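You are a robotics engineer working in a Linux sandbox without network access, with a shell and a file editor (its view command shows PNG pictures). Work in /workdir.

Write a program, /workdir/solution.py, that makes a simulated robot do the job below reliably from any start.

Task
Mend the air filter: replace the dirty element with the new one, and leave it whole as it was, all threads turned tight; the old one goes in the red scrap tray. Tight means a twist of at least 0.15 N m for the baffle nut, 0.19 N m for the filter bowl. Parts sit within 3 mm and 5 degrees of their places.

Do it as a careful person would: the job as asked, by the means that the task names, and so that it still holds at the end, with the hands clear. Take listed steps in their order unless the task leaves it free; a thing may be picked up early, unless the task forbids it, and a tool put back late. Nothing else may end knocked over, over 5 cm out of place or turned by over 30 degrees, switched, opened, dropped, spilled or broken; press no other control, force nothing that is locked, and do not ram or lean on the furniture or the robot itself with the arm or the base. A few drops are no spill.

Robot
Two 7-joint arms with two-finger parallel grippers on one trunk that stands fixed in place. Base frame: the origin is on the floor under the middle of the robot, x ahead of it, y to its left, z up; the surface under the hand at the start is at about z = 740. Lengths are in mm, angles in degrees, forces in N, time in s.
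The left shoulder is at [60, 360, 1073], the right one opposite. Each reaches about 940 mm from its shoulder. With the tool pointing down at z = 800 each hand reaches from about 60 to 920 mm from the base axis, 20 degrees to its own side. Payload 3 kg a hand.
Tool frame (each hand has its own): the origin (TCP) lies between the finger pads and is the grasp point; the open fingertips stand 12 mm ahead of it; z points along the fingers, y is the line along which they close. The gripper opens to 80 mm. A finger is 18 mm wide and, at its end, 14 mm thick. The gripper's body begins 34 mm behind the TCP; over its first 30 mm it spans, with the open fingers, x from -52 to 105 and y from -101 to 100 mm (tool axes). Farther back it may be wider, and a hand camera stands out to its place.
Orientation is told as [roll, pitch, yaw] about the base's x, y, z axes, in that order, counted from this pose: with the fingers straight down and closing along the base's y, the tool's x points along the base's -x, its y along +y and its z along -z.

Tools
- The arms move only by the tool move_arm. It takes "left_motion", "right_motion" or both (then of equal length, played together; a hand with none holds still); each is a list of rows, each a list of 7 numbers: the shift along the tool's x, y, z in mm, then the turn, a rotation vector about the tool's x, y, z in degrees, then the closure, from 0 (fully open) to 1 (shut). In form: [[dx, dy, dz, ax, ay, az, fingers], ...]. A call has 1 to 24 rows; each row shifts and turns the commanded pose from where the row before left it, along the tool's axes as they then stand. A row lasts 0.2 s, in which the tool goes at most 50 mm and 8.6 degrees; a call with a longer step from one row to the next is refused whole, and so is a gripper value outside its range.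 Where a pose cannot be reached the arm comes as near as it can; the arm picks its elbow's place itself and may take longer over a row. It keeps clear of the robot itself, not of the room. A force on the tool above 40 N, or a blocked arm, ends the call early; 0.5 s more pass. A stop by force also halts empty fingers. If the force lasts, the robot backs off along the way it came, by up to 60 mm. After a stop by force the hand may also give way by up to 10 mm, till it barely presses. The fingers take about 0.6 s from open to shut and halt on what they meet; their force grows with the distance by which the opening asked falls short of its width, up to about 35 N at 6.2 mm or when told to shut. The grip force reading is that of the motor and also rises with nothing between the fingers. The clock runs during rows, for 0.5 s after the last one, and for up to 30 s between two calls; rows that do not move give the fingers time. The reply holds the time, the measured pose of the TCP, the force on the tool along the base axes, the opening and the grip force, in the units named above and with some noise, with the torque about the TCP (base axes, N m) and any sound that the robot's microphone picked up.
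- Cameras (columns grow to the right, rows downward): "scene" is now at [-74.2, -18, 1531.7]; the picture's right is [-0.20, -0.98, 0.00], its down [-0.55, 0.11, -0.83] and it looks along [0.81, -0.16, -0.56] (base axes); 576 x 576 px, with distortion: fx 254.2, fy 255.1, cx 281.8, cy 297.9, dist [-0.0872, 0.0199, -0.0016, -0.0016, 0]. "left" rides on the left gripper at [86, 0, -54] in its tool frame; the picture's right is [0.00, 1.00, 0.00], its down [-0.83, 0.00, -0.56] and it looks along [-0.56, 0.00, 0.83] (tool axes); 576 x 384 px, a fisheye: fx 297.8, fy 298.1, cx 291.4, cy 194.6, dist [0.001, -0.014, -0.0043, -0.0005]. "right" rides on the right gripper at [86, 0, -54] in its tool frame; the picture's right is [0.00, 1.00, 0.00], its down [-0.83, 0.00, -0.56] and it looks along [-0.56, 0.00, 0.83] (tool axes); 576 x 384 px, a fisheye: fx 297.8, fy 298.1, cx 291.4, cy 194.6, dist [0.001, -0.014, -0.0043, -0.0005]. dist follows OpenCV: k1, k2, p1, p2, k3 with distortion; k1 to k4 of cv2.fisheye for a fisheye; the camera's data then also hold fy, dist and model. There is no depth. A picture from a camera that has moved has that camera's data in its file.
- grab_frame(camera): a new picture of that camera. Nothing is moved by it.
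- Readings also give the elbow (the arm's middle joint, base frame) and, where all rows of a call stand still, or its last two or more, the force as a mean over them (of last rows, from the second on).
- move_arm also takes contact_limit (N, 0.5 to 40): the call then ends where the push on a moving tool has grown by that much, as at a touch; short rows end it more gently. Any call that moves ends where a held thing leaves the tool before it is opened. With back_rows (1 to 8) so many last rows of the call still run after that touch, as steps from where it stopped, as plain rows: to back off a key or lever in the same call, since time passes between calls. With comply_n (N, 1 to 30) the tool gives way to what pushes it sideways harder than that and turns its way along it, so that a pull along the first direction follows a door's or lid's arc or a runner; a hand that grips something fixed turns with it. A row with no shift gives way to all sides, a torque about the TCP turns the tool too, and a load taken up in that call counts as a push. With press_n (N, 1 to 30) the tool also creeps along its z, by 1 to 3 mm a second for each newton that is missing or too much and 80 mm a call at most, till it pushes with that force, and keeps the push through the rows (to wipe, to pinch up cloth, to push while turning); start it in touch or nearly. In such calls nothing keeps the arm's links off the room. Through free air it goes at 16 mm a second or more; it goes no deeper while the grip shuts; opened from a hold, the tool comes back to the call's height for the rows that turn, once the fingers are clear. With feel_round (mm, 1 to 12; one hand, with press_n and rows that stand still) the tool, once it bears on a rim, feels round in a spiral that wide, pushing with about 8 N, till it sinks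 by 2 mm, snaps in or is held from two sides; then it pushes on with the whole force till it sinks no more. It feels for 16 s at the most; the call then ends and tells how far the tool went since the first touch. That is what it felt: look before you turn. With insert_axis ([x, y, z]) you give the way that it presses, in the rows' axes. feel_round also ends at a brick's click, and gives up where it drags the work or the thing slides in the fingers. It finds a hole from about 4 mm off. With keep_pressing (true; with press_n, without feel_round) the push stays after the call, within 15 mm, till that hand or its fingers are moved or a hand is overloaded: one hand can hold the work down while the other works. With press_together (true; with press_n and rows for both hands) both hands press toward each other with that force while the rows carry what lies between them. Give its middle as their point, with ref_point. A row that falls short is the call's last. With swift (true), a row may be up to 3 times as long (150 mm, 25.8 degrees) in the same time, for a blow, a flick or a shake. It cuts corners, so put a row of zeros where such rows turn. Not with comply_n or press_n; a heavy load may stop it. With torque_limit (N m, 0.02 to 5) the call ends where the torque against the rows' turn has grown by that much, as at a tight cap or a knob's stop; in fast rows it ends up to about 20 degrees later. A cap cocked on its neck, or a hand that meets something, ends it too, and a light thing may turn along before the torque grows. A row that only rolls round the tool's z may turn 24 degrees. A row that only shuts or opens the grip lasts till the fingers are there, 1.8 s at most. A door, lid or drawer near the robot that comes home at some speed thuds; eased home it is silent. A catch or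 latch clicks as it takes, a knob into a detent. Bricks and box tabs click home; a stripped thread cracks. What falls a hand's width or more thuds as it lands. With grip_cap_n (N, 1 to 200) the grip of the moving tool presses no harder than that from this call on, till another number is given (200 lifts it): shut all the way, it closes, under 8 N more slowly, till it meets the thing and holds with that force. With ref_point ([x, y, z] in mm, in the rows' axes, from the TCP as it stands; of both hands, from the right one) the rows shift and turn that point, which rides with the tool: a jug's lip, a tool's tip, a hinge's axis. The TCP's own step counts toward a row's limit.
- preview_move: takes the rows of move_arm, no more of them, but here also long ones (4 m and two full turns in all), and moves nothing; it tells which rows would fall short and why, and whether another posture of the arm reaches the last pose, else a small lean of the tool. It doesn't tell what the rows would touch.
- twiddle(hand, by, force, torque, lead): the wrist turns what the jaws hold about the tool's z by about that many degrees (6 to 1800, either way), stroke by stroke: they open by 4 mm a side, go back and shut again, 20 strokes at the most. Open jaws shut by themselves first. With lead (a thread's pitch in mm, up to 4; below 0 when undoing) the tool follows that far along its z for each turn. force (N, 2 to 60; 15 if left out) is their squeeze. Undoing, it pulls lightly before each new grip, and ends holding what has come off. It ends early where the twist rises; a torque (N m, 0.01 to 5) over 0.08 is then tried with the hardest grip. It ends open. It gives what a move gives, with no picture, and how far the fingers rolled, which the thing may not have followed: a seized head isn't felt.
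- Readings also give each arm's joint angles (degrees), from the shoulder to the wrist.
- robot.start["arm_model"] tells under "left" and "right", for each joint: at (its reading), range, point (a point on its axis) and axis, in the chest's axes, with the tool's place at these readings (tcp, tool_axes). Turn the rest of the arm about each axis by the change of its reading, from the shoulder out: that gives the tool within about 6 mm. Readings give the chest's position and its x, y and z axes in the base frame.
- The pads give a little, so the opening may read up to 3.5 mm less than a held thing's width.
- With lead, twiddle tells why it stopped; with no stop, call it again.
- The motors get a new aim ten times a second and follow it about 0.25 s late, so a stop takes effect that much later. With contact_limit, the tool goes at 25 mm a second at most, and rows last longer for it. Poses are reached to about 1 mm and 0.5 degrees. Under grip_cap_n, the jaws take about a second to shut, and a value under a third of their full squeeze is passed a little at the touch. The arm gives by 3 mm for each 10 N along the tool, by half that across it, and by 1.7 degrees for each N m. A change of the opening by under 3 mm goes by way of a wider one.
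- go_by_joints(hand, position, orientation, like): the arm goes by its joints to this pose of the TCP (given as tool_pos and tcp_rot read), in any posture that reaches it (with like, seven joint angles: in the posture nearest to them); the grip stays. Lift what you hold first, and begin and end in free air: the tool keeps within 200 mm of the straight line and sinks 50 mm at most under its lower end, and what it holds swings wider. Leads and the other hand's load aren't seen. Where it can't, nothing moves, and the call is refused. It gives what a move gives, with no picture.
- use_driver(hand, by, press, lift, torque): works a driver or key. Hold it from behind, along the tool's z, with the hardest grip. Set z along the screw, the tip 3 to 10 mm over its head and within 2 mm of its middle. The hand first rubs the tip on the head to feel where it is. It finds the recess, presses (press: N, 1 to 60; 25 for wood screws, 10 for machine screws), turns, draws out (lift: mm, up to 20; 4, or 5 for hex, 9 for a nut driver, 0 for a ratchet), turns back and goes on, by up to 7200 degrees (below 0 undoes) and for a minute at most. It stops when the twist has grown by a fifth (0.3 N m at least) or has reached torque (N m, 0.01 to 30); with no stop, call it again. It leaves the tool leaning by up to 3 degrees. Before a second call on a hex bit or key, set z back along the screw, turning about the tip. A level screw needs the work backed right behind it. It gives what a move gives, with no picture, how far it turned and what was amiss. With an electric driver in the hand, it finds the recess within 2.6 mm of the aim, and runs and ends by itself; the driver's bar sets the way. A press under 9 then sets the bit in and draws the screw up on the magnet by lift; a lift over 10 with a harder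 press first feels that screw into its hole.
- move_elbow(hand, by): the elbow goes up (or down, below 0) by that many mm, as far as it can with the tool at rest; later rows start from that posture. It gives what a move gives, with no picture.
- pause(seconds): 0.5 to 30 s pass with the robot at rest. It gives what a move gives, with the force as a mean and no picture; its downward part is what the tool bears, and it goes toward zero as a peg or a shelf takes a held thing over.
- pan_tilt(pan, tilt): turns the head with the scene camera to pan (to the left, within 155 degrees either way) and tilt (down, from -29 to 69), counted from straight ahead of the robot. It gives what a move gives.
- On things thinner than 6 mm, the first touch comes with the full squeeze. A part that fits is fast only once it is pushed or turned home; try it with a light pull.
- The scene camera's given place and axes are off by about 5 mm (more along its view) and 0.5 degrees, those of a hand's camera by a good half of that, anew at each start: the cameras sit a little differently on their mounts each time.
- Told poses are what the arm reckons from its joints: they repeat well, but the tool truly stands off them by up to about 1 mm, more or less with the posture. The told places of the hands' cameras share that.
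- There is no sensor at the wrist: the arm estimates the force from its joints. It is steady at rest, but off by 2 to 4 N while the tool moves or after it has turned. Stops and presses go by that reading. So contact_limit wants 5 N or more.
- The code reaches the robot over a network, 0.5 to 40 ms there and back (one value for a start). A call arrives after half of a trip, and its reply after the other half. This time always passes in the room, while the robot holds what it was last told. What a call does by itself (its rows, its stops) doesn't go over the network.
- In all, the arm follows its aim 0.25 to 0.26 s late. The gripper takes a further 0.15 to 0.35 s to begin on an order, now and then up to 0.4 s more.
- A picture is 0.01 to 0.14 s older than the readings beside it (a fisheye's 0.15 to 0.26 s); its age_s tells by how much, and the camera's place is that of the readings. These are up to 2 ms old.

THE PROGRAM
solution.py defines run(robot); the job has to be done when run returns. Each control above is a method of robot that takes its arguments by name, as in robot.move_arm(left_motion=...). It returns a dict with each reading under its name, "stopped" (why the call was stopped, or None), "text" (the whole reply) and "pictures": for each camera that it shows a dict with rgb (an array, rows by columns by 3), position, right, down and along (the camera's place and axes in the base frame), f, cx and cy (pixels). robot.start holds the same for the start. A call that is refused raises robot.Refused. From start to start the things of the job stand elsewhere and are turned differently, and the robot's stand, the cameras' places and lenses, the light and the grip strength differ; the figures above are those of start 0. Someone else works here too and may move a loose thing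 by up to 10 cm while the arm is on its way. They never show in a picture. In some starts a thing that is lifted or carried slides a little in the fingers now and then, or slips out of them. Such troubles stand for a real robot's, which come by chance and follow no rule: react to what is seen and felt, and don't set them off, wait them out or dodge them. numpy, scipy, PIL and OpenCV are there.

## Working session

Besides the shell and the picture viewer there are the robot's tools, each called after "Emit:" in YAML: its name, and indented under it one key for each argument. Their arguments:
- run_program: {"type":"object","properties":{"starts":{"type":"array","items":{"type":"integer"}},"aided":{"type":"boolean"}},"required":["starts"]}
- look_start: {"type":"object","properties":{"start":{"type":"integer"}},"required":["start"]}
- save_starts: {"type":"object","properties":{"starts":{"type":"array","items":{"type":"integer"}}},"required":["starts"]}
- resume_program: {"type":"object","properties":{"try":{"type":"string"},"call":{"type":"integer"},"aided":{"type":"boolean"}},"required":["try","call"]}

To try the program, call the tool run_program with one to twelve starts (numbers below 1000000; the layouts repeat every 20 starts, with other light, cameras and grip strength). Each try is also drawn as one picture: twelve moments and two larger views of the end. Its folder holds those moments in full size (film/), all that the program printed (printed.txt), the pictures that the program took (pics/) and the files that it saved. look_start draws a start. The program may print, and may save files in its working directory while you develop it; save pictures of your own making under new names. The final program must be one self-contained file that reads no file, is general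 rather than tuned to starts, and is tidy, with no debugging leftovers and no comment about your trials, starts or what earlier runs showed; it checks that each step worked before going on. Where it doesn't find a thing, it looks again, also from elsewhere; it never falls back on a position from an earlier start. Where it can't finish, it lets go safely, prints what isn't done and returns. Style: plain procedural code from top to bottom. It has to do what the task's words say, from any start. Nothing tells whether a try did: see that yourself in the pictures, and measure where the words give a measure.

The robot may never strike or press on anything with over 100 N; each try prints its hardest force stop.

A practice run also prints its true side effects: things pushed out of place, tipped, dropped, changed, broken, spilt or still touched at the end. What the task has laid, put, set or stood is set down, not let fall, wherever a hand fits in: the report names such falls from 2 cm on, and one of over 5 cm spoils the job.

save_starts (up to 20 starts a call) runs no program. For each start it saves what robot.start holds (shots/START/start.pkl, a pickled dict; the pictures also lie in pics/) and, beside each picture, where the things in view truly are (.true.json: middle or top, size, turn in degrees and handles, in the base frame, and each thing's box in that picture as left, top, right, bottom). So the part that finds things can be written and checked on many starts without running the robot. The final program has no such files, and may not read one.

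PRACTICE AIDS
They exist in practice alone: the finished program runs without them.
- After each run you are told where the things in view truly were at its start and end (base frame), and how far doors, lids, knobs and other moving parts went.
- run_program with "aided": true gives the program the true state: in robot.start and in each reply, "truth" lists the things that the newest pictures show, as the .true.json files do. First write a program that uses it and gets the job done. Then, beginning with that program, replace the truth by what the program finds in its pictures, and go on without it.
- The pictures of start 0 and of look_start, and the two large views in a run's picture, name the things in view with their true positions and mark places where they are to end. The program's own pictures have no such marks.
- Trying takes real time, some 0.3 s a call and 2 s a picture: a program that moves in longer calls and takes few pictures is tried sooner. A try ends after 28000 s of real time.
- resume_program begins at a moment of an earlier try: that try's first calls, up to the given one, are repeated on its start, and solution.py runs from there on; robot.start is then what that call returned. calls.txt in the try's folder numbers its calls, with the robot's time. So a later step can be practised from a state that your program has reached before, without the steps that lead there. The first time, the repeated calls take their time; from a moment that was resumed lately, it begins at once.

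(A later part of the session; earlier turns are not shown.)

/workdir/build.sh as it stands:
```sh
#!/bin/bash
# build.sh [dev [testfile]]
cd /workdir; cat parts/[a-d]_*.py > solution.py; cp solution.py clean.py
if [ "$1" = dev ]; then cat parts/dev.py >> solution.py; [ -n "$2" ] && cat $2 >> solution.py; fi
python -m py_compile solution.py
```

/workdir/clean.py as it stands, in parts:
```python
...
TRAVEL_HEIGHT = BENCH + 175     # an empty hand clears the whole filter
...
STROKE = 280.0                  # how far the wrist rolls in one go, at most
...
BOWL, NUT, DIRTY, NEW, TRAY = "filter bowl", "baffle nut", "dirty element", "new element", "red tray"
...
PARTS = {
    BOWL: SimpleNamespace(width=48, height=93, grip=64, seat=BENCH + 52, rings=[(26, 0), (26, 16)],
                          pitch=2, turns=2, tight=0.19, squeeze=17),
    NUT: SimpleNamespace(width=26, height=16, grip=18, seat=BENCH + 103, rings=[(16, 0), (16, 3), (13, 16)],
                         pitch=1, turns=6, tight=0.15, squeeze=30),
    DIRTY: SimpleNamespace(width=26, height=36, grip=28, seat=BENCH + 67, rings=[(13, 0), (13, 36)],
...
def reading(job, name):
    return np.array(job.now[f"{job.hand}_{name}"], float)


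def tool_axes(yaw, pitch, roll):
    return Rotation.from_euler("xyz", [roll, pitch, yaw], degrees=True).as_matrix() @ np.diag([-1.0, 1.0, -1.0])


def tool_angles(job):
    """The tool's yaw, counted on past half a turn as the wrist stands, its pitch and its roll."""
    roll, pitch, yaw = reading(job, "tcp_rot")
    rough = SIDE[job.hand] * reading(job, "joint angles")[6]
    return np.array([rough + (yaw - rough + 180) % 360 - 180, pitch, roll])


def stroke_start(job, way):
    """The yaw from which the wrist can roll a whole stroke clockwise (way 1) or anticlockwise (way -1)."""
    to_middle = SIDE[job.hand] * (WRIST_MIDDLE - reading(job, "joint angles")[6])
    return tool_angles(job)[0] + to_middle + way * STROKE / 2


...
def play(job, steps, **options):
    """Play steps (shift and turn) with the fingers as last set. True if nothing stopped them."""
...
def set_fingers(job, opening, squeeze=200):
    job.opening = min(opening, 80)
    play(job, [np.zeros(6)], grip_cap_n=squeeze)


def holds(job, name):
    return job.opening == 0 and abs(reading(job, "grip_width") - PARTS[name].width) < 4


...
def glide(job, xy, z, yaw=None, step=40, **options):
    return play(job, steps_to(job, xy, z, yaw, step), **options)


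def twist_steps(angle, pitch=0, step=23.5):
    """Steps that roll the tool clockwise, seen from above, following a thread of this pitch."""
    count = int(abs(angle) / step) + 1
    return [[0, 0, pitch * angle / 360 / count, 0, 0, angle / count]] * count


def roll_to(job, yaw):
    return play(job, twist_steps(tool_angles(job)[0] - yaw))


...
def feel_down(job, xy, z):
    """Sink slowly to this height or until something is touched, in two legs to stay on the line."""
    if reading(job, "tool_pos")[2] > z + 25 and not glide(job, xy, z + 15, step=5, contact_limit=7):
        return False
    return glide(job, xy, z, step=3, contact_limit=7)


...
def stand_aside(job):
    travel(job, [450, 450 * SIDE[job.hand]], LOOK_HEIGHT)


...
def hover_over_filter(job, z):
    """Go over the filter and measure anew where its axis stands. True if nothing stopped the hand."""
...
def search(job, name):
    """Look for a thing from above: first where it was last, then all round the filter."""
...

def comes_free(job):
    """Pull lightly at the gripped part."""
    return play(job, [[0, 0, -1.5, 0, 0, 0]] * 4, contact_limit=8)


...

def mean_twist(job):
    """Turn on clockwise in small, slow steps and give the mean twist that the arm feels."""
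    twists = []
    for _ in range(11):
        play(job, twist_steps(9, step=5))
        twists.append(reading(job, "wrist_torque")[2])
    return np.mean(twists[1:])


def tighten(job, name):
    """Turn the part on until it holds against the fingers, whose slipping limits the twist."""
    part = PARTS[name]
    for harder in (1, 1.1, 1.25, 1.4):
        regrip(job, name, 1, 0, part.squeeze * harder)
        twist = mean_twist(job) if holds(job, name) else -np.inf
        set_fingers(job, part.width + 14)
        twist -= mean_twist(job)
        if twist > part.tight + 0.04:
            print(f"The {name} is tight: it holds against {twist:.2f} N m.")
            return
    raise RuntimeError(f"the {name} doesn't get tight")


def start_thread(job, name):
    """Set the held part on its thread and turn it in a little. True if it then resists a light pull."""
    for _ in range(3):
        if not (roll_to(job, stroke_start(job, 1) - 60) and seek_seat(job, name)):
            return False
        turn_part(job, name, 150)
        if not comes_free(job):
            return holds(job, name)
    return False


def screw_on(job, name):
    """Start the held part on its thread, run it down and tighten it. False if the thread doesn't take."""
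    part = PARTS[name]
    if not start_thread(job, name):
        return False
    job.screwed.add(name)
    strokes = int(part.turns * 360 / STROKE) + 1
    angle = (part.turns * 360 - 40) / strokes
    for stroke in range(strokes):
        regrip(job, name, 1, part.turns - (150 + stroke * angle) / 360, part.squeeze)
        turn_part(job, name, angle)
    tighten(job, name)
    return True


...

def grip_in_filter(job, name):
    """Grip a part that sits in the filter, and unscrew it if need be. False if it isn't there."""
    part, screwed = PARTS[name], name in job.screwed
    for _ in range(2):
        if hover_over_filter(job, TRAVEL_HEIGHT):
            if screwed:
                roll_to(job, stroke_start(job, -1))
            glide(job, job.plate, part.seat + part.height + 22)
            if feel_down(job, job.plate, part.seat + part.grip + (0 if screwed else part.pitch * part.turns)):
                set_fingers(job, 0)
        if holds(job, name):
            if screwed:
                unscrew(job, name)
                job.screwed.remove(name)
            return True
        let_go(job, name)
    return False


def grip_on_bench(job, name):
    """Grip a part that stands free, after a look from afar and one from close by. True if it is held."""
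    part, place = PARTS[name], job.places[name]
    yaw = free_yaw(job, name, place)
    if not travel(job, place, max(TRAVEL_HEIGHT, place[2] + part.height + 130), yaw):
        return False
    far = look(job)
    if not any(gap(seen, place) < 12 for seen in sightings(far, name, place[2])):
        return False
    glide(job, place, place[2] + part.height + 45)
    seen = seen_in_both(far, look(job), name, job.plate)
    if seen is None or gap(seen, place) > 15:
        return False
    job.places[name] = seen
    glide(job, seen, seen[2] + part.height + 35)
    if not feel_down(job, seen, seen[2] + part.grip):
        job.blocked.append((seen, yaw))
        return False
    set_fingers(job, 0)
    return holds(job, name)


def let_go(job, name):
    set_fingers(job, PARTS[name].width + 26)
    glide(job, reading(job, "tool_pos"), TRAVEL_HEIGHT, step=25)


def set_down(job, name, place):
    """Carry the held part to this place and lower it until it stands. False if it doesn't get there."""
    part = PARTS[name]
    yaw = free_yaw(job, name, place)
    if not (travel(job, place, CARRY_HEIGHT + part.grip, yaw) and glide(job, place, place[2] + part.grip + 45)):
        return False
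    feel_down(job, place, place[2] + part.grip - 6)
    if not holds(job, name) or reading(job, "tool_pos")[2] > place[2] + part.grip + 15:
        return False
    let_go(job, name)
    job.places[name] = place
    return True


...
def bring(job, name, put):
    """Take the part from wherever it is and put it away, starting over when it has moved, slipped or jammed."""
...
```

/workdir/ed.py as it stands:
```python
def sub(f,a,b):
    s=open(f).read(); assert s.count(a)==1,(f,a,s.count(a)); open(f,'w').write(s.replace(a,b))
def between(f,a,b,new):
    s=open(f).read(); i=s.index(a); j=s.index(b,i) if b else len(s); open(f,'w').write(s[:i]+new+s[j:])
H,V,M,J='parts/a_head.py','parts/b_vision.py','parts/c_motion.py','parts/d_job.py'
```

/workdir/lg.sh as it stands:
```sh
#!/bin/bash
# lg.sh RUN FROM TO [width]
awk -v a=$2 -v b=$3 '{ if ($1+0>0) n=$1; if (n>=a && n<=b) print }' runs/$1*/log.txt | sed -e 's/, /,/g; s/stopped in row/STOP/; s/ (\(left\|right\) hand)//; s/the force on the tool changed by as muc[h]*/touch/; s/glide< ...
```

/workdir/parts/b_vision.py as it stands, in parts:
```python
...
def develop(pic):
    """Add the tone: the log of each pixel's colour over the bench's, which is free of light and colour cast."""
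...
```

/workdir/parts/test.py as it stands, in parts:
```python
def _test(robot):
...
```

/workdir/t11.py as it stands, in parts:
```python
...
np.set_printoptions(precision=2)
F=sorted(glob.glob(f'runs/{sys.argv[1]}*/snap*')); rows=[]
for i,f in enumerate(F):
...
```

```bash
cd /workdir && python - <<'E'
from ed import *
sub(H,"rings=[(16, 0), (16, 3), (13, 16)]","rings=[(16, 0), (16, 2), (13, 15), (12, 16)]")
between(J,"def comes_free","def mean_twist",'''def close_on(job, name, turns_out, way, squeeze=200):
    """Come down on a part in the filter, so many turns off its seat, and grip it. False if it isn't there."""
    part = PARTS[name]
    for _ in range(2):
        if hover_over_filter(job, TRAVEL_HEIGHT):
            if part.turns:
                roll_to(job, stroke_start(job, way))
            glide(job, job.plate, part.seat + part.height + 26)
            if feel_down(job, job.plate, part.seat + part.grip + part.pitch * turns_out):
                set_fingers(job, 0, squeeze)
        if holds(job, name):
            return True
        let_go(job, name)
    return False


def regrip(job, name, turns_out, way, squeeze=200):
    """Let go of a part in the filter, roll the wrist back for a stroke this way and grip it again."""
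    part = PARTS[name]
    set_fingers(job, part.width + 16)
    roll_to(job, stroke_start(job, way))
    glide(job, job.plate, part.seat + part.grip + part.pitch * turns_out)
    set_fingers(job, 0, squeeze)
    if not holds(job, name):
        let_go(job, name)
        if not close_on(job, name, turns_out, way, squeeze):
            raise RuntimeError(f"the {name} can't be gripped")


def turn_part(job, name, angle, lean=1.5):
    """Turn the gripped part about the filter's axis. Leaning on it by a few mm steadies the loose filter."""
    axis = np.r_[job.plate[:2] - reading(job, "tool_pos")[:2], 0] @ tool_axes(*tool_angles(job))
    push = np.array([0, 0, lean, 0, 0, 0])
    play(job, [push, *twist_steps(angle, PARTS[name].pitch), -push],
         ref_point=list(axis * (np.linalg.norm(axis) > 1.5)))


def comes_free(job):
    """Pull lightly at the gripped part."""
    return play(job, [[0, 0, -2, 0, 0, 0]] * 4, contact_limit=8)


def unscrew(job, name):
    """Undo the gripped part stroke by stroke, to just short of its thread's end."""
    total = PARTS[name].turns * 360 + 30
    strokes = int(total / STROKE) + 1
    for stroke in range(1, strokes):
        turn_part(job, name, -total / strokes)
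        regrip(job, name, total / 360 * stroke / strokes, -1)
    turn_part(job, name, 100 - total / strokes)


def draw_off(job, name):
    """Turn the gripped part off the end of its thread under a light pull."""
    for _ in range(6):
        turn_part(job, name, -100, lean=-1.5)
        if comes_free(job) or not holds(job, name):
            return
        regrip(job, name, PARTS[name].turns - 1, -1)
        turn_part(job, name, 100 - STROKE)
    raise RuntimeError(f"the {name} doesn't come off")


''')
sub(J,"regrip(job, name, 1, 0, part.squeeze * harder)\n        twist = mean_twist(job) if holds(job, name) else -np.inf\n        set_fingers(job, part.width + 14)","regrip(job, name, 0, 1, part.squeeze * harder)\n        twist = mean_twist(job)\n        set_fingers(job, part.width + 16)")
sub(J,"regrip(job, name, 1, part.turns - (150 + stroke * angle) / 360, part.squeeze)","regrip(job, name, part.turns - (150 + stroke * angle) / 360, 1, part.squeeze)")
between(J,"def grip_in_filter","def grip_on_bench",'''def grip_in_filter(job, name):
    """Grip a part that sits in the filter, and unscrew it if need be. False if it isn't there."""
    if not close_on(job, name, 0 if name in job.screwed else PARTS[name].turns, -1):
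        return False
    if name in job.screwed:
        unscrew(job, name)
        job.screwed.remove(name)
    if PARTS[name].turns:
        draw_off(job, name)
    return True


''')
E
./build.sh dev; cat parts/test.py; ls runs/017_start17/job_1[5-7]*; sed -n 155,160p runs/017_start17/calls.txt | cut -c1-100
```

```text
def _test(robot):
    _D['cut']=400
    job = SimpleNamespace(robot=robot, now=robot.start, hand="right", opening=80, plate=None, places={}, screwed={BOWL, NUT}, mounts={}, views=[], blocked=[])
    rng=np.random.default_rng(0)
    T=[]
    for i in range(6):
        xy=[520+rng.uniform(-80,80),-150+rng.uniform(-80,80)]
        T+=[(xy,1000,40,{}),(xy,950,40,{}),(xy,925,5,{'contact_limit':7}),(xy,910,3,{'contact_limit':7})]
    aim=reading(job,'tool_pos'); R=tool_axes(*tool_angles(job)); E=[]
    for xy,z,st,kw in T:
        d=np.r_[xy,z]-aim; n=int(np.linalg.norm(d)/st)+1
        play(job,[np.r_[R.T@d/n,0,0,0]]*n,**kw); aim=np.r_[xy,z]; E.append(reading(job,'tool_pos')-aim)
    E=np.array(E).reshape(6,4,3); print('tracked',np.sqrt((E**2).mean(0)).round(2).tolist(),E.mean(1).round(1).tolist())
    E=[]
    for xy,z,st,kw in T:
        glide(job,xy,z,0,step=st,**kw); E.append(reading(job,'tool_pos')-np.r_[xy,z])
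    E=np.array(E).reshape(6,4,3); print('measured',np.sqrt((E**2).mean(0)).round(2).tolist(),E.mean(1).round(1).tolist())
    glide(job,[420,-150],910); glide(job,[420,-150],775); feel_down(job,[420,-150],745); print(job.now['text'][-700:])
runs/017_start17/job_150.pkl
runs/017_start17/job_151.pkl
runs/017_start17/job_153.pkl
runs/017_start17/job_154.pkl
runs/017_start17/job_158.pkl
runs/017_start17/job_161.pkl
runs/017_start17/job_163.pkl
runs/017_start17/job_164.pkl
runs/017_start17/job_165.pkl
runs/017_start17/job_166.pkl
runs/017_start17/job_169.pkl
runs/017_start17/job_171.pkl
runs/017_start17/job_172.pkl
runs/017_start17/job_174.pkl
runs/017_start17/job_177.pkl
runs/017_start17/job_179.pkl
155 236.9 s move_arm
156 238.2 s move_arm
157 239.9 s move_arm
158 240.9 s pause
159 240.9 s grab_frame
160 242.3 s move_arm
```

```bash
cd /workdir && python - <<'E'
from ed import *
between(J,"def turn_part","def comes_free",'''def turn_part(job, name, angle, lean=1.5, **options):
    """Turn the gripped part along its thread. Leaning on it by a few mm steadies the loose filter."""
    push = np.array([0, 0, lean, 0, 0, 0])
    play(job, [push, *twist_steps(angle, PARTS[name].pitch), -push], **options)


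''')
sub(J,"        turn_part(job, name, 150)\n",'''        axis = np.r_[job.plate[:2] - reading(job, "tool_pos")[:2], 0] @ tool_axes(*tool_angles(job))
        turn_part(job, name, 150, ref_point=axis.tolist())
''')
E
cat > mkresume.py <<'E'
# mkresume.py RUN CALL STEP [body-file]: harness that goes on from the job state saved at or before that call
import sys,glob,base64,subprocess
run,call,step=sys.argv[1],int(sys.argv[2]),int(sys.argv[3])
f=min(glob.glob(f'runs/{run}*/job_*.pkl'),key=lambda f:abs(int(f[-7:-4])-call))
body=open(sys.argv[4]).read() if len(sys.argv)>4 else f'''
    for name, put in [(BOWL, put_on_bench), (NUT, put_on_bench), (DIRTY, put_in_tray), (NEW, put_in_filter), (NUT, put_in_filter), (BOWL, put_in_filter)][{step}:]:
        bring(job, name, put)
    stand_aside(job)
'''
open('parts/test.py','w').write(f'''def _test(robot):
    import base64
    job = SimpleNamespace(robot=robot, now=robot.start, views=[], **pickle.loads(base64.b64decode({base64.b64encode(open(f,'rb').read())})))
    job.views.append(develop(robot._r.grab_frame(camera='scene')['pictures']['scene']))
{body}''')
print(f); subprocess.run('./build.sh dev parts/test.py',shell=True)
E
python mkresume.py 017_start17 156 4
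```

```text
runs/017_start17/job_154.pkl
```

Emit:
resume_program:
  try: "017_start17"
  call: 156
  aided: true

```text
start 17: the program ran to its end; ended at 459 s after 155 calls; force stops 0; side effects: none; picture: runs/018_start17/film.png
truly, at the start (base frame, mm): new element middle [666.0, 257.0, 763.0], turned -89.0 degrees; baffle nut middle [653.0, 10.0, 851.0], turned -90.0 degrees; filter bowl middle [653.0, 10.0, 839.0], turned -90.0 degrees; dirty element middle [653.0, 10.0, 825.0], turned -90.0 degrees; red scrap tray top [655.0, -206.0, 745.0], turned -83.0 degrees; white spares tray middle [650.0, 222.0, 747.0], turned -76.0 degrees; red scrap tray middle [655.0, -206.0, 752.0], turned -83.0 degrees; filter head middle [653.0, 10.0, 795.0], turned -90.0 degrees; orange t-shirt middle [651.0, 541.0, 780.0], its own corners (two of the hem, then the upper outer ends) [[696.0, 482.0, 745.0], [648.0, 518.0, 745.0], [658.0, 640.0, 745.0], [735.0, 503.0, 745.0]], the middle of its top edge [645.0, 566.0, 801.0], 17% lying open
truly, at the end (base frame, mm): new element middle [651.0, 10.0, 825.0], turned -95.0 degrees; baffle nut middle [651.0, 10.0, 851.0], turned 30.0 degrees; filter bowl middle [651.0, 10.0, 839.0], turned 84.0 degrees; dirty element middle [654.0, -206.0, 763.0], turned -90.0 degrees; red scrap tray top [655.0, -206.0, 745.0], turned -83.0 degrees; blue t-shirt middle [652.0, -519.0, 780.0], its own corners (two of the hem, then the upper outer ends) [[697.0, -578.0, 745.0], [648.0, -542.0, 745.0], [659.0, -420.0, 745.0], [735.0, -557.0, 745.0]], the middle of its top edge [645.0, -494.0, 801.0], 17% lying open; orange t-shirt middle [651.0, 541.0, 780.0], its own corners (two of the hem, then the upper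 outer ends) [[696.0, 482.0, 745.0], [648.0, 518.0, 745.0], [658.0, 640.0, 745.0], [735.0, 503.0, 745.0]], the middle of its top edge [645.0, 566.0, 801.0], 17% lying open; shirt basket middle [650.0, -515.0, 765.0], turned -90.0 degrees; shirt basket middle [650.0, 545.0, 765.0], turned -90.0 degrees; white spares tray middle [650.0, 222.0, 747.0], turned -76.0 degrees; red scrap tray middle [655.0, -206.0, 752.0], turned -83.0 degrees
The baffle nut is tight: it holds against 0.29 N m.
The filter bowl is tight: it holds against 0.53 N m.
```

```bash
cd /workdir; ./lg.sh 018 10 160 150 | grep -v -E "travel|fing<regrip|roll_to|mean_twist| regrip<"; grep mean_twist runs/018*/log.txt | sed -E "s/.*Tz ([-0-9.]+) w ([0-9.]+).*\('...', [0-9]+, [-0-9]+, [0-9]+, ([-0-9]+), [0-9]+\) \(.*, ([-0-9]+)\).*/\1(\3,\4)/" | tr '\n' ' '
```

```text
10 248.6 l fing<gob [511.7,110.1,757.8] [-0.3,0.0,0.1] F [-0.6,-0.5,0.4] Tz -0.12 w 25.2 j7 37.5 ('baf',513,111,748,64,0) (653,10,-90) 
11 251.1 l lift [511.6,110.1,892.9] [0.2,0.0,0.1] F [0.5,0.5,-0.3] Tz -0.17 w 25.2 j7 32.4 ('baf',513,110,883,64,1) (653,10,-90) 
14 pic look<hover<pif [652.8   9.7  -0.2] [512.2 109.7 740. ]
16 256.2 l feel_down<seek_seat [652.8,9.4,874.2] [-0.2,0.1,-0.4] F [0.4,0.0,0.9] Tz -0.02 w 25.2 j7 35.3 ('baf',654,10,865,64,0) (653,10,-90) 
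17 257.6 l feel_down<seek_seat [652.2,9.7,866.7] [-0.1,0.1,-0.4] F [0.8,0.3,-1.1] Tz -0.05 w 25.2 j7 35.4 ('baf',653,10,857,64,0) (653,10,-90) ['STOP 
18 260.0 l turn_part<start_thread<screw_on [653.3,10.1,866.1] [0.1,0.3,-150.5] F [-1.7,2.7,-2.0] Tz -0.14 w 25.2 j7 -101.9 ('baf',653,10,857,-86,0) (6
19 261.2 l comes_free<start_thread<screw_on [653.3,10.0,866.1] [0.0,0.3,-150.5] F [-0.6,0.3,-0.1] Tz -0.04 w 25.2 j7 -101.9 ('baf',653,10,857,-86,0) (
24 270.1 l turn_part<screw_on<pif [652.9,9.7,865.7] [-0.2,0.1,141.0] F [3.1,-2.7,0.7] Tz -0.02 w 25.5 j7 -165.6 ('baf',653,10,856,8,0) (653,10,-90) 
29 279.3 l turn_part<screw_on<pif [652.5,10.3,865.0] [-0.1,0.0,136.9] F [-0.6,-0.4,1.5] Tz -0.1 w 25.2 j7 -169.3 ('baf',653,10,855,104,0) (653,10,-90)
34 288.8 l turn_part<screw_on<pif [653.0,9.6,864.8] [-0.2,0.1,136.1] F [0.1,-1.1,1.9] Tz 0.01 w 25.5 j7 -170.0 ('baf',653,10,854,-161,0) (653,10,-90) 
39 298.4 l turn_part<screw_on<pif [652.7,9.9,863.7] [-0.1,0.2,136.0] F [0.1,-0.7,1.4] Tz -0.08 w 25.5 j7 -170.1 ('baf',653,10,854,-66,0) (653,10,-90) 
44 308.0 l turn_part<screw_on<pif [653.0,9.4,863.3] [-0.2,-0.2,136.1] F [-0.9,-1.5,-0.5] Tz -0.07 w 25.2 j7 -169.7 ('baf',653,10,853,29,0) (653,10,-90
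49 317.4 l turn_part<screw_on<pif [653.3,9.4,862.1] [-0.3,-0.4,135.8] F [2.9,-1.7,0.7] Tz 0.02 w 25.5 j7 -170.2 ('baf',653,10,852,125,0) (653,10,-90) 
54 327.1 l turn_part<screw_on<pif [652.9,9.6,861.1] [-0.1,0.2,136.1] F [2.6,-1.3,0.5] Tz 0.03 w 25.5 j7 -169.5 ('baf',653,10,851,-140,0) (653,10,-90) 
59 336.7 l turn_part<screw_on<pif [653.4,9.0,859.3] [0.0,0.0,135.7] F [4.4,-2.8,-1.1] Tz 0.15 w 25.2 j7 -169.6 ('baf',653,10,851,37,0) (653,10,-91) 
75 355.7 l fing<tighten<screw_on [652.8,9.2,861.9] [0.0,-0.2,-58.8] F [1.8,-2.7,0.7] Tz 0.1 w 42.4 j7 -17.9 ('baf',653,10,851,36,0) (653,10,-91) 
87 367.0 l fing<let_go<pif [652.7,9.4,862.4] [0.2,0.2,-157.8] F [-1.5,-1.3,-0.3] Tz -0.16 w 52.5 j7 -108.0 ('baf',653,10,851,36,0) (653,10,-91) 
88 368.1 l let_go<pif [652.8,9.8,915.0] [0.1,-0.3,-157.8] F [-1.0,0.2,-1.6] Tz 0.07 w 52.5 j7 -110.0 ('baf',653,10,851,36,0) (653,10,-91) 
92 pic look<gob [652.7   9.8  -0.1] [512.5 -49.2 740. ]
93 373.8 l gob [512.3,-49.6,877.8] [-0.1,-0.1,-0.6] F [2.7,-3.1,2.3] Tz 0.16 w 78.5 j7 48.9 ('fil',512,-49,786,92,0) (653,10,-91) 
95 pic look<gob [652.7   9.8  -0.1] [512.5 -49.2 740. ]
96 375.7 l gob [512.0,-49.5,868.4] [-0.1,-0.1,-0.6] F [3.0,-2.1,2.3] Tz 0.08 w 78.5 j7 49.2 ('fil',512,-49,786,92,0) (653,10,-91) 
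97 378.2 l feel_down<gob [511.9,-49.4,818.8] [-0.1,-0.1,-0.6] F [0.8,-1.1,0.3] Tz 0.17 w 78.5 j7 50.6 ('fil',512,-49,786,92,0) (653,10,-91) 
98 379.7 l feel_down<gob [512.0,-49.0,803.7] [0.4,-0.1,-0.6] F [-0.4,-0.1,0.1] Tz 0.06 w 78.5 j7 51.2 ('fil',512,-49,786,92,0) (653,10,-91) 
99 381.5 l fing<gob [511.7,-49.0,804.1] [0.4,-0.1,-0.6] F [-0.3,0.6,-0.3] Tz 0.01 w 47.6 j7 51.3 ('fil',512,-49,787,92,0) (653,10,-91) 
100 384.0 l lift [511.7,-48.8,939.4] [-0.1,0.3,-0.6] F [-0.1,0.5,-1.8] Tz -0.18 w 47.6 j7 46.5 ('fil',512,-48,922,92,1) (653,10,-91) 
103 pic look<hover<pif [652.7   9.8  -0.1] [511.7 -49.5 740. ]
105 390.9 l feel_down<seek_seat [652.1,9.2,867.2] [0.1,-0.2,-1.2] F [-0.3,-1.0,-2.2] Tz 0.15 w 47.6 j7 36.4 ('fil',653,10,850,92,0) (653,10,-91) 
106 392.3 l feel_down<seek_seat [652.0,9.6,860.3] [0.2,0.1,-1.6] F [0.4,-0.7,1.1] Tz -0.16 w 47.6 j7 36.0 ('fil',653,10,843,91,0) (653,10,-91) ['STOP 
107 394.6 l turn_part<start_thread<screw_on [652.6,9.5,859.3] [0.1,-0.1,-151.5] F [-4.3,3.2,0.1] Tz -0.27 w 47.6 j7 -101.6 ('fil',653,10,842,-59,0) (6
108 395.9 l comes_free<start_thread<screw_on [652.6,9.5,859.3] [0.1,-0.2,-151.5] F [-0.8,0.4,-0.6] Tz -0.06 w 47.6 j7 -101.6 ('fil',653,10,842,-59,0) 
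113 404.7 l turn_part<screw_on<pif [652.1,9.5,857.7] [-0.1,0.0,178.1] F [2.4,-0.3,0.0] Tz -0.17 w 47.6 j7 -129.5 ('fil',653,10,841,75,0) (653,10,-91) 
118 413.7 l turn_part<screw_on<pif [652.2,9.5,856.4] [0.0,0.4,176.3] F [0.5,-1.3,-0.4] Tz -0.03 w 47.8 j7 -131.1 ('fil',653,10,839,-152,0) (653,10,-91
123 423.3 l turn_part<screw_on<pif [652.2,9.1,855.2] [0.0,-0.2,176.3] F [1.6,-1.0,-0.4] Tz 0.29 w 47.8 j7 -131.4 ('fil',651,10,839,86,0) (651,10,-95) 
139 441.7 l fing<tighten<screw_on [650.9,8.6,856.0] [0.0,0.1,-56.1] F [3.1,-2.4,0.2] Tz -0.04 w 64.5 j7 -14.1 ('fil',651,10,839,84,0) (651,10,-97) 
151 453.1 l fing<let_go<pif [652.2,9.5,855.5] [-0.1,0.3,-155.3] F [1.5,-0.9,-0.4] Tz 0.14 w 74.4 j7 -105.0 ('fil',651,10,839,84,0) (651,10,-97) 
152 454.2 l let_go<pif [652.8,10.1,914.4] [-0.2,0.0,-155.3] F [2.8,-0.2,-1.6] Tz 0.03 w 74.4 j7 -107.1 ('fil',651,10,839,84,0) (651,10,-97) 
0.25(37,-91) 0.4(37,-91) 0.3(37,-91) 0.32(37,-91) 0.29(37,-91) 0.32(37,-91) 0.28(36,-91) 0.34(36,-91) 0.33(36,-91) 0.31(36,-91) 0.21(36,-91) 0.07(36,-91) -0.08(36,-91) 0.09(36,-91) 0.16(36,-91) 0.08(36,-91) 0.07(36,-91) 0.04(36,-91) 0.07(36,-91) -0.12(36,-91) 0.04(36,-91) -0.17(36,-91) 0.4(86,-95) 0.59(85,-96) 0.91(85,-96) 0.57(85,-96) 0.72(85,-96) 0.29(84,-97) 0.44(84,-97) 0.35(84,-97) 0.45(84,-97) 0.45(84,-97) 0.33(84,-97) -0.05(84,-97) 0.03(84,-97) 0.1(84,-97) 0.03(84,-97) -0.09(84,-97) 0.03(84,-97) -0.08(84,-97) -0.09(84,-97) -0.1(84,-97) -0.12(84,-97) 0.13(84,-97) 
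```

View /workdir/runs/018_start17/film.png

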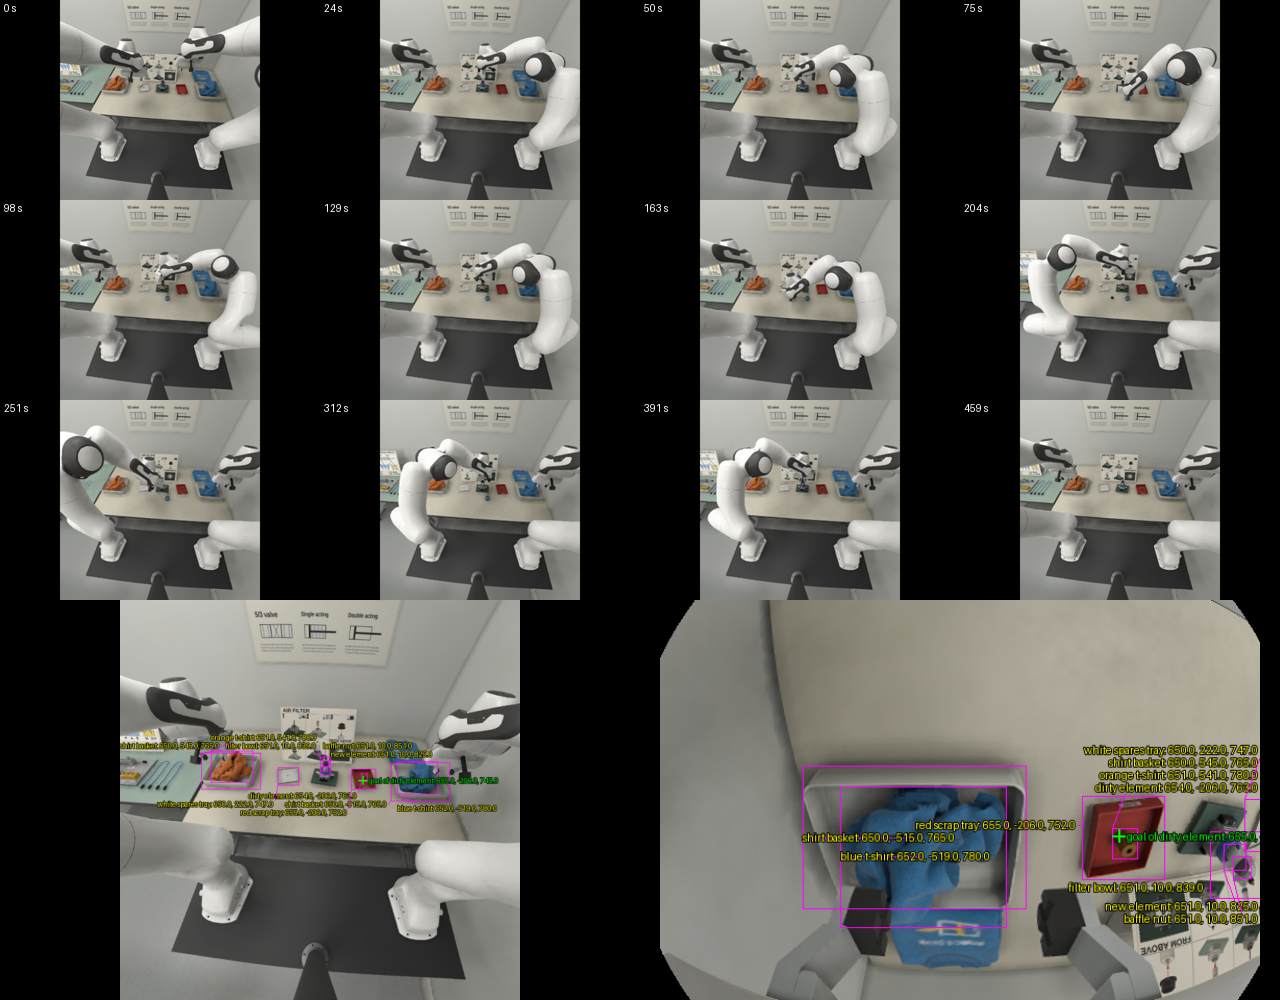

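```bash
cd /workdir && python - <<'E'
from ed import *
sub(H,"squeeze=17","squeeze=13")
E
cat > ev.py <<'E'
# ev.py RUNPREFIX : the notable events of each run
import sys,glob,re
for d in sorted(glob.glob(f'runs/{sys.argv[1]}*')):
    L=open(d+'/log.txt').read().split('\n'); print('==',d); head=None; out=[]; n='0'; hand=''
    for l in L:
        w=l.split()
        if not w: continue
        if w[0]=='MOVED':
            if not any(k in l for k in ('825.0]','851.0]','826.0]')): out.append(f"{n}:MOVED {w[1][:3]}{w[2][:2]} {re.sub(r'[.]0| ','',' '.join(w[3:]))}")
            continue
        n=w[0]
        if w[1]=='pic':
            if 'search' in w[2] and not (out and out[-1].endswith('search')): out.append(f'{n}:search')
            elif 'search' in w[2]: out[-1]=out[-1][:-6]+'+search'
            continue
        if w[2]!=hand and 'set_fingers' in l: hand=w[2]; out.append(f'{n}:HAND {hand}')
        m=re.search(r"\((\d+), (-?\d+), (-?\d+)\)",l); p=re.search(r"\('(...)', ([^)]*)\)",l); part=p and (p[1]+' '+p[2].replace(' ',''))
        if m:
            h=[int(a) for a in m.groups()]
            if head is None or max(abs(a-b) for a,b in zip(h,head))>2: out.append(f'{n}:head {h} {w[3][:18]}'); head=h
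        if 'held thing' in l: out.append(f'{n}:SLIP {w[3][6:22]} {part}')
        elif 'heard' in l: out.append(f"{n}:{re.search('heard[a-z: ]*',l)[0]} {w[3][:22]} {part}")
        elif 'since the first' in l: out.append(f"{n}:feel {p and p[1]} {re.search(r'touch: (.[^]]*.)',l)[1]}")
        elif 'stopped' in l and not any(k in w[3] for k in ('set_down','seek_seat','start_thread')): out.append(f'{n}:STOP {w[3][:40]} {part}')
        elif 'comes_free<start' in l and 'stopped' not in l: out.append(f'{n}:NOTHREAD {part}')
        if 'fall' in l or 'short' in l: out.append(f'{n}:SHORT {w[3][:30]}')
    print(' | '.join(out))
E
./build.sh dev
```

```text
(no output)
```

Emit:
run_program:
  starts: [21,25,31,36]
  aided: true

```text
start 21: the program ran to its end; ended at 480 s after 353 calls; force stops 0; side effects: none; picture: runs/019_start21/film.png
truly, at the start (base frame, mm): new element middle [600.0, 409.0, 758.0], turned -154.0 degrees; baffle nut middle [653.0, 60.0, 851.0], turned -90.0 degrees; filter bowl middle [653.0, 60.0, 839.0], turned -90.0 degrees; dirty element middle [653.0, 60.0, 825.0], turned -90.0 degrees; red scrap tray top [665.0, -177.0, 745.0], turned -123.0 degrees; white spares tray middle [638.0, 263.0, 747.0], turned -64.0 degrees; red scrap tray middle [665.0, -177.0, 752.0], turned -123.0 degrees; orange t-shirt middle [651.0, 591.0, 780.0], its own corners (two of the hem, then the upper outer ends) [[696.0, 532.0, 745.0], [648.0, 568.0, 745.0], [658.0, 690.0, 745.0], [735.0, 553.0, 745.0]], the middle of its top edge [645.0, 616.0, 801.0], 17% lying open; shirt basket middle [650.0, 595.0, 765.0], turned -90.0 degrees; blue t-shirt middle [652.0, -469.0, 780.0], its own corners (two of the hem, then the upper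 outer ends) [[697.0, -528.0, 745.0], [648.0, -492.0, 745.0], [659.0, -370.0, 745.0], [735.0, -507.0, 745.0]], the middle of its top edge [645.0, -444.0, 801.0], 17% lying open; leaflet middle [887.0, 38.0, 873.0], turned -84.0 degrees; filter head middle [653.0, 60.0, 795.0], turned -90.0 degrees; shirt basket middle [650.0, -465.0, 765.0], turned -90.0 degrees
truly, at the end (base frame, mm): new element middle [652.0, 60.0, 825.0], turned -116.0 degrees; baffle nut middle [652.0, 60.0, 851.0], turned 44.0 degrees; filter bowl middle [513.0, 0.0, 786.0], turned 90.0 degrees; dirty element middle [665.0, -177.0, 763.0], turned -90.0 degrees; red scrap tray top [665.0, -177.0, 745.0], turned -123.0 degrees; blue t-shirt middle [652.0, -469.0, 780.0], its own corners (two of the hem, then the upper outer ends) [[697.0, -528.0, 745.0], [648.0, -492.0, 745.0], [659.0, -370.0, 745.0], [735.0, -507.0, 745.0]], the middle of its top edge [645.0, -444.0, 801.0], 17% lying open; shirt basket middle [650.0, -465.0, 765.0], turned -90.0 degrees; orange t-shirt middle [651.0, 592.0, 780.0], its own corners (two of the hem, then the upper outer ends) [[696.0, 533.0, 745.0], [648.0, 568.0, 745.0], [658.0, 690.0, 745.0], [735.0, 553.0, 745.0]], the middle of its top edge [645.0, 617.0, 801.0], 17% lying open; shirt basket middle [650.0, 596.0, 765.0], turned -90.0 degrees; white spares tray middle [638.0, 263.0, 747.0], turned -64.0 degrees; red scrap tray middle [665.0, -177.0, 752.0], turned -123.0 degrees
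Stopped: the baffle nut doesn't get tight. Not done: screw the baffle nut tight; screw the filter bowl tight.

start 25: the program ran to its end; ended at 444 s after 320 calls; force stops 0; side effects: none; picture: runs/019_start25/film.png
truly, at the start (base frame, mm): new element middle [671.0, 180.0, 758.0], turned -59.0 degrees; baffle nut middle [653.0, 60.0, 851.0], turned -90.0 degrees; filter bowl middle [653.0, 60.0, 839.0], turned -90.0 degrees; dirty element middle [653.0, 60.0, 825.0], turned -90.0 degrees; red scrap tray top [608.0, -148.0, 745.0], turned -82.0 degrees; red scrap tray middle [608.0, -148.0, 752.0], turned -82.0 degrees; white spares tray middle [666.0, 335.0, 747.0], turned -86.0 degrees; filter head middle [653.0, 60.0, 795.0], turned -90.0 degrees; leaflet middle [894.0, 98.0, 873.0], turned -91.0 degrees; blue t-shirt middle [652.0, -469.0, 780.0], its own corners (two of the hem, then the upper outer ends) [[697.0, -528.0, 745.0], [648.0, -492.0, 745.0], [659.0, -370.0, 745.0], [735.0, -507.0, 745.0]], the middle of its top edge [645.0, -444.0, 801.0], 17% lying open
truly, at the end (base frame, mm): new element middle [654.0, 60.0, 825.0], turned 29.0 degrees; baffle nut middle [653.0, 60.0, 851.0], turned -147.0 degrees; filter bowl middle [515.0, 120.0, 786.0], turned -100.0 degrees; dirty element middle [608.0, -149.0, 763.0], turned -90.0 degrees; red scrap tray top [608.0, -148.0, 745.0], turned -82.0 degrees; blue t-shirt middle [652.0, -469.0, 780.0], its own corners (two of the hem, then the upper outer ends) [[697.0, -528.0, 745.0], [648.0, -492.0, 745.0], [659.0, -370.0, 745.0], [735.0, -507.0, 745.0]], the middle of its top edge [645.0, -444.0, 801.0], 17% lying open; shirt basket middle [650.0, -465.0, 765.0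], turned -90.0 degrees; orange t-shirt middle [651.0, 591.0, 780.0], its own corners (two of the hem, then the upper outer ends) [[696.0, 532.0, 745.0], [648.0, 568.0, 745.0], [658.0, 690.0, 745.0], [735.0, 553.0, 745.0]], the middle of its top edge [645.0, 616.0, 801.0], 17% lying open; shirt basket middle [650.0, 595.0, 765.0], turned -90.0 degrees; white spares tray middle [666.0, 335.0, 747.0], turned -86.0 degrees; red scrap tray middle [608.0, -148.0, 752.0], turned -82.0 degrees
Stopped: the baffle nut doesn't get tight. Not done: screw the baffle nut tight; screw the filter bowl tight.

start 31: the program ran to its end; ended at 494 s after 338 calls; force stops 0; side effects: none; picture: runs/019_start31/film.png
truly, at the start (base frame, mm): new element middle [687.0, 171.0, 758.0], turned 129.0 degrees; baffle nut middle [753.0, 60.0, 851.0], turned -90.0 degrees; filter bowl middle [753.0, 60.0, 839.0], turned -90.0 degrees; dirty element middle [753.0, 60.0, 825.0], turned -90.0 degrees; red scrap tray top [725.0, -196.0, 745.0], turned -109.0 degrees; white spares tray middle [732.0, 346.0, 747.0], turned -70.0 degrees; red scrap tray middle [725.0, -196.0, 752.0], turned -109.0 degrees; filter head middle [753.0, 60.0, 795.0], turned -90.0 degrees
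truly, at the end (base frame, mm): new element middle [754.0, 61.0, 825.0], turned 155.0 degrees; baffle nut middle [754.0, 61.0, 851.0], turned -137.0 degrees; filter bowl middle [754.0, 61.0, 839.0], turned -91.0 degrees; dirty element middle [724.0, -197.0, 763.0], turned -91.0 degrees; red scrap tray top [725.0, -196.0, 745.0], turned -109.0 degrees; blue t-shirt middle [752.0, -468.0, 780.0], its own corners (two of the hem, then the upper outer ends) [[797.0, -528.0, 745.0], [748.0, -492.0, 745.0], [759.0, -370.0, 745.0], [835.0, -507.0, 745.0]], the middle of its top edge [745.0, -444.0, 801.0], 17% lying open; shirt basket middle [750.0, -465.0, 765.0], turned -90.0 degrees; orange t-shirt middle [751.0, 592.0, 780.0], its own corners (two of the hem, then the upper outer ends) [[796.0, 532.0, 745.0], [748.0, 568.0, 745.0], [758.0, 690.0, 745.0], [835.0, 553.0, 745.0]], the middle of its top edge [745.0, 616.0, 801.0], 17% lying open; white spares tray middle [732.0, 346.0, 747.0], turned -70.0 degrees; shirt basket middle [750.0, 595.0, 765.0], turned -90.0 degrees
The baffle nut is tight: it holds against 0.40 N m.
The filter bowl is tight: it holds against 0.55 N m.
The air filter is mended.

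start 36: the program ran to its end; ended at 472 s after 306 calls; force stops 1, the hardest at 40 N; side effects: none; picture: runs/019_start36/film.png
truly, at the start (base frame, mm): new element middle [658.0, 46.0, 758.0], turned 167.0 degrees; baffle nut middle [753.0, -90.0, 851.0], turned -90.0 degrees; filter bowl middle [753.0, -90.0, 839.0], turned -90.0 degrees; dirty element middle [753.0, -90.0, 825.0], turned -90.0 degrees; red scrap tray top [719.0, -335.0, 745.0], turned -112.0 degrees; white spares tray middle [753.0, 181.0, 747.0], turned -87.0 degrees; red scrap tray middle [719.0, -335.0, 752.0], turned -112.0 degrees; orange t-shirt middle [752.0, 442.0, 780.0], its own corners (two of the hem, then the upper outer ends) [[796.0, 382.0, 745.0], [748.0, 418.0, 745.0], [758.0, 540.0, 745.0], [835.0, 403.0, 745.0]], the middle of its top edge [745.0, 466.0, 801.0], 17% lying open
truly, at the end (base frame, mm): new element middle [753.0, -91.0, 825.0], turned 170.0 degrees; baffle nut middle [752.0, -91.0, 851.0], turned -156.0 degrees; filter bowl middle [752.0, -91.0, 839.0], turned -111.0 degrees; dirty element middle [720.0, -336.0, 763.0], turned -90.0 degrees; red scrap tray top [719.0, -335.0, 745.0], turned -112.0 degrees; orange t-shirt middle [752.0, 442.0, 780.0], its own corners (two of the hem, then the upper outer ends) [[796.0, 382.0, 745.0], [748.0, 418.0, 745.0], [758.0, 540.0, 745.0], [835.0, 403.0, 745.0]], the middle of its top edge [745.0, 466.0, 801.0], 17% lying open; red scrap tray middle [719.0, -335.0, 752.0], turned -112.0 degrees; shirt basket middle [750.0, 445.0, 765.0], turned -90.0 degrees; blue t-shirt middle [752.0, -618.0, 780.0], its own corners (two of the hem, then the upper outer ends) [[797.0, -678.0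, 745.0], [749.0, -642.0, 745.0], [759.0, -520.0, 745.0], [835.0, -657.0, 745.0]], the middle of its top edge [745.0, -594.0, 801.0], 17% lying open; shirt basket middle [750.0, -615.0, 765.0], turned -90.0 degrees
The baffle nut is tight: it holds against 0.20 N m.
The filter bowl is tight: it holds against 0.24 N m.
The air filter is mended.
```

```bash
cd /workdir && wc -l parts/* && python ev.py 019 2>&1 | head -80
```

```text
   56 parts/a_head.py
  228 parts/b_vision.py
  124 parts/c_motion.py
  397 parts/d_job.py
   45 parts/dev.py
    8 parts/test.py
  858 total
== runs/019_start21
1:head [653, 60, -90] glide<travel<stand | 4:+++search | 37:HAND r | 155:STOP glide<feel_down<grip_on_bench new 600,409,758,-154,0 | 156:HAND l | 160:+search | 179:feel new [-1.3, 0.1, -31.6]
== runs/019_start25
1:head [653, 60, -90] glide<travel<stand | 4:+++search | 36:HAND l | 146:feel new [-1.5, 0.3, -32.0]
== runs/019_start31
1:head [753, 60, -90] glide<travel<stand | 4:+++search | 38:HAND l | 151:HAND r | 174:HAND l | 289:feel fil [-2.1, -0.6, -5.0] | 307:head [754, 61, -93] turn_part<screw_on
== runs/019_start36
3:STOP glide<travel<look_from_above new 658,46,758,167,0 | 5:+search | 9:head [753, -90, -90] glide<travel<look_ | 11:+++search | 43:HAND r | 276:head [752, -90, -95] turn_part<screw_on
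```

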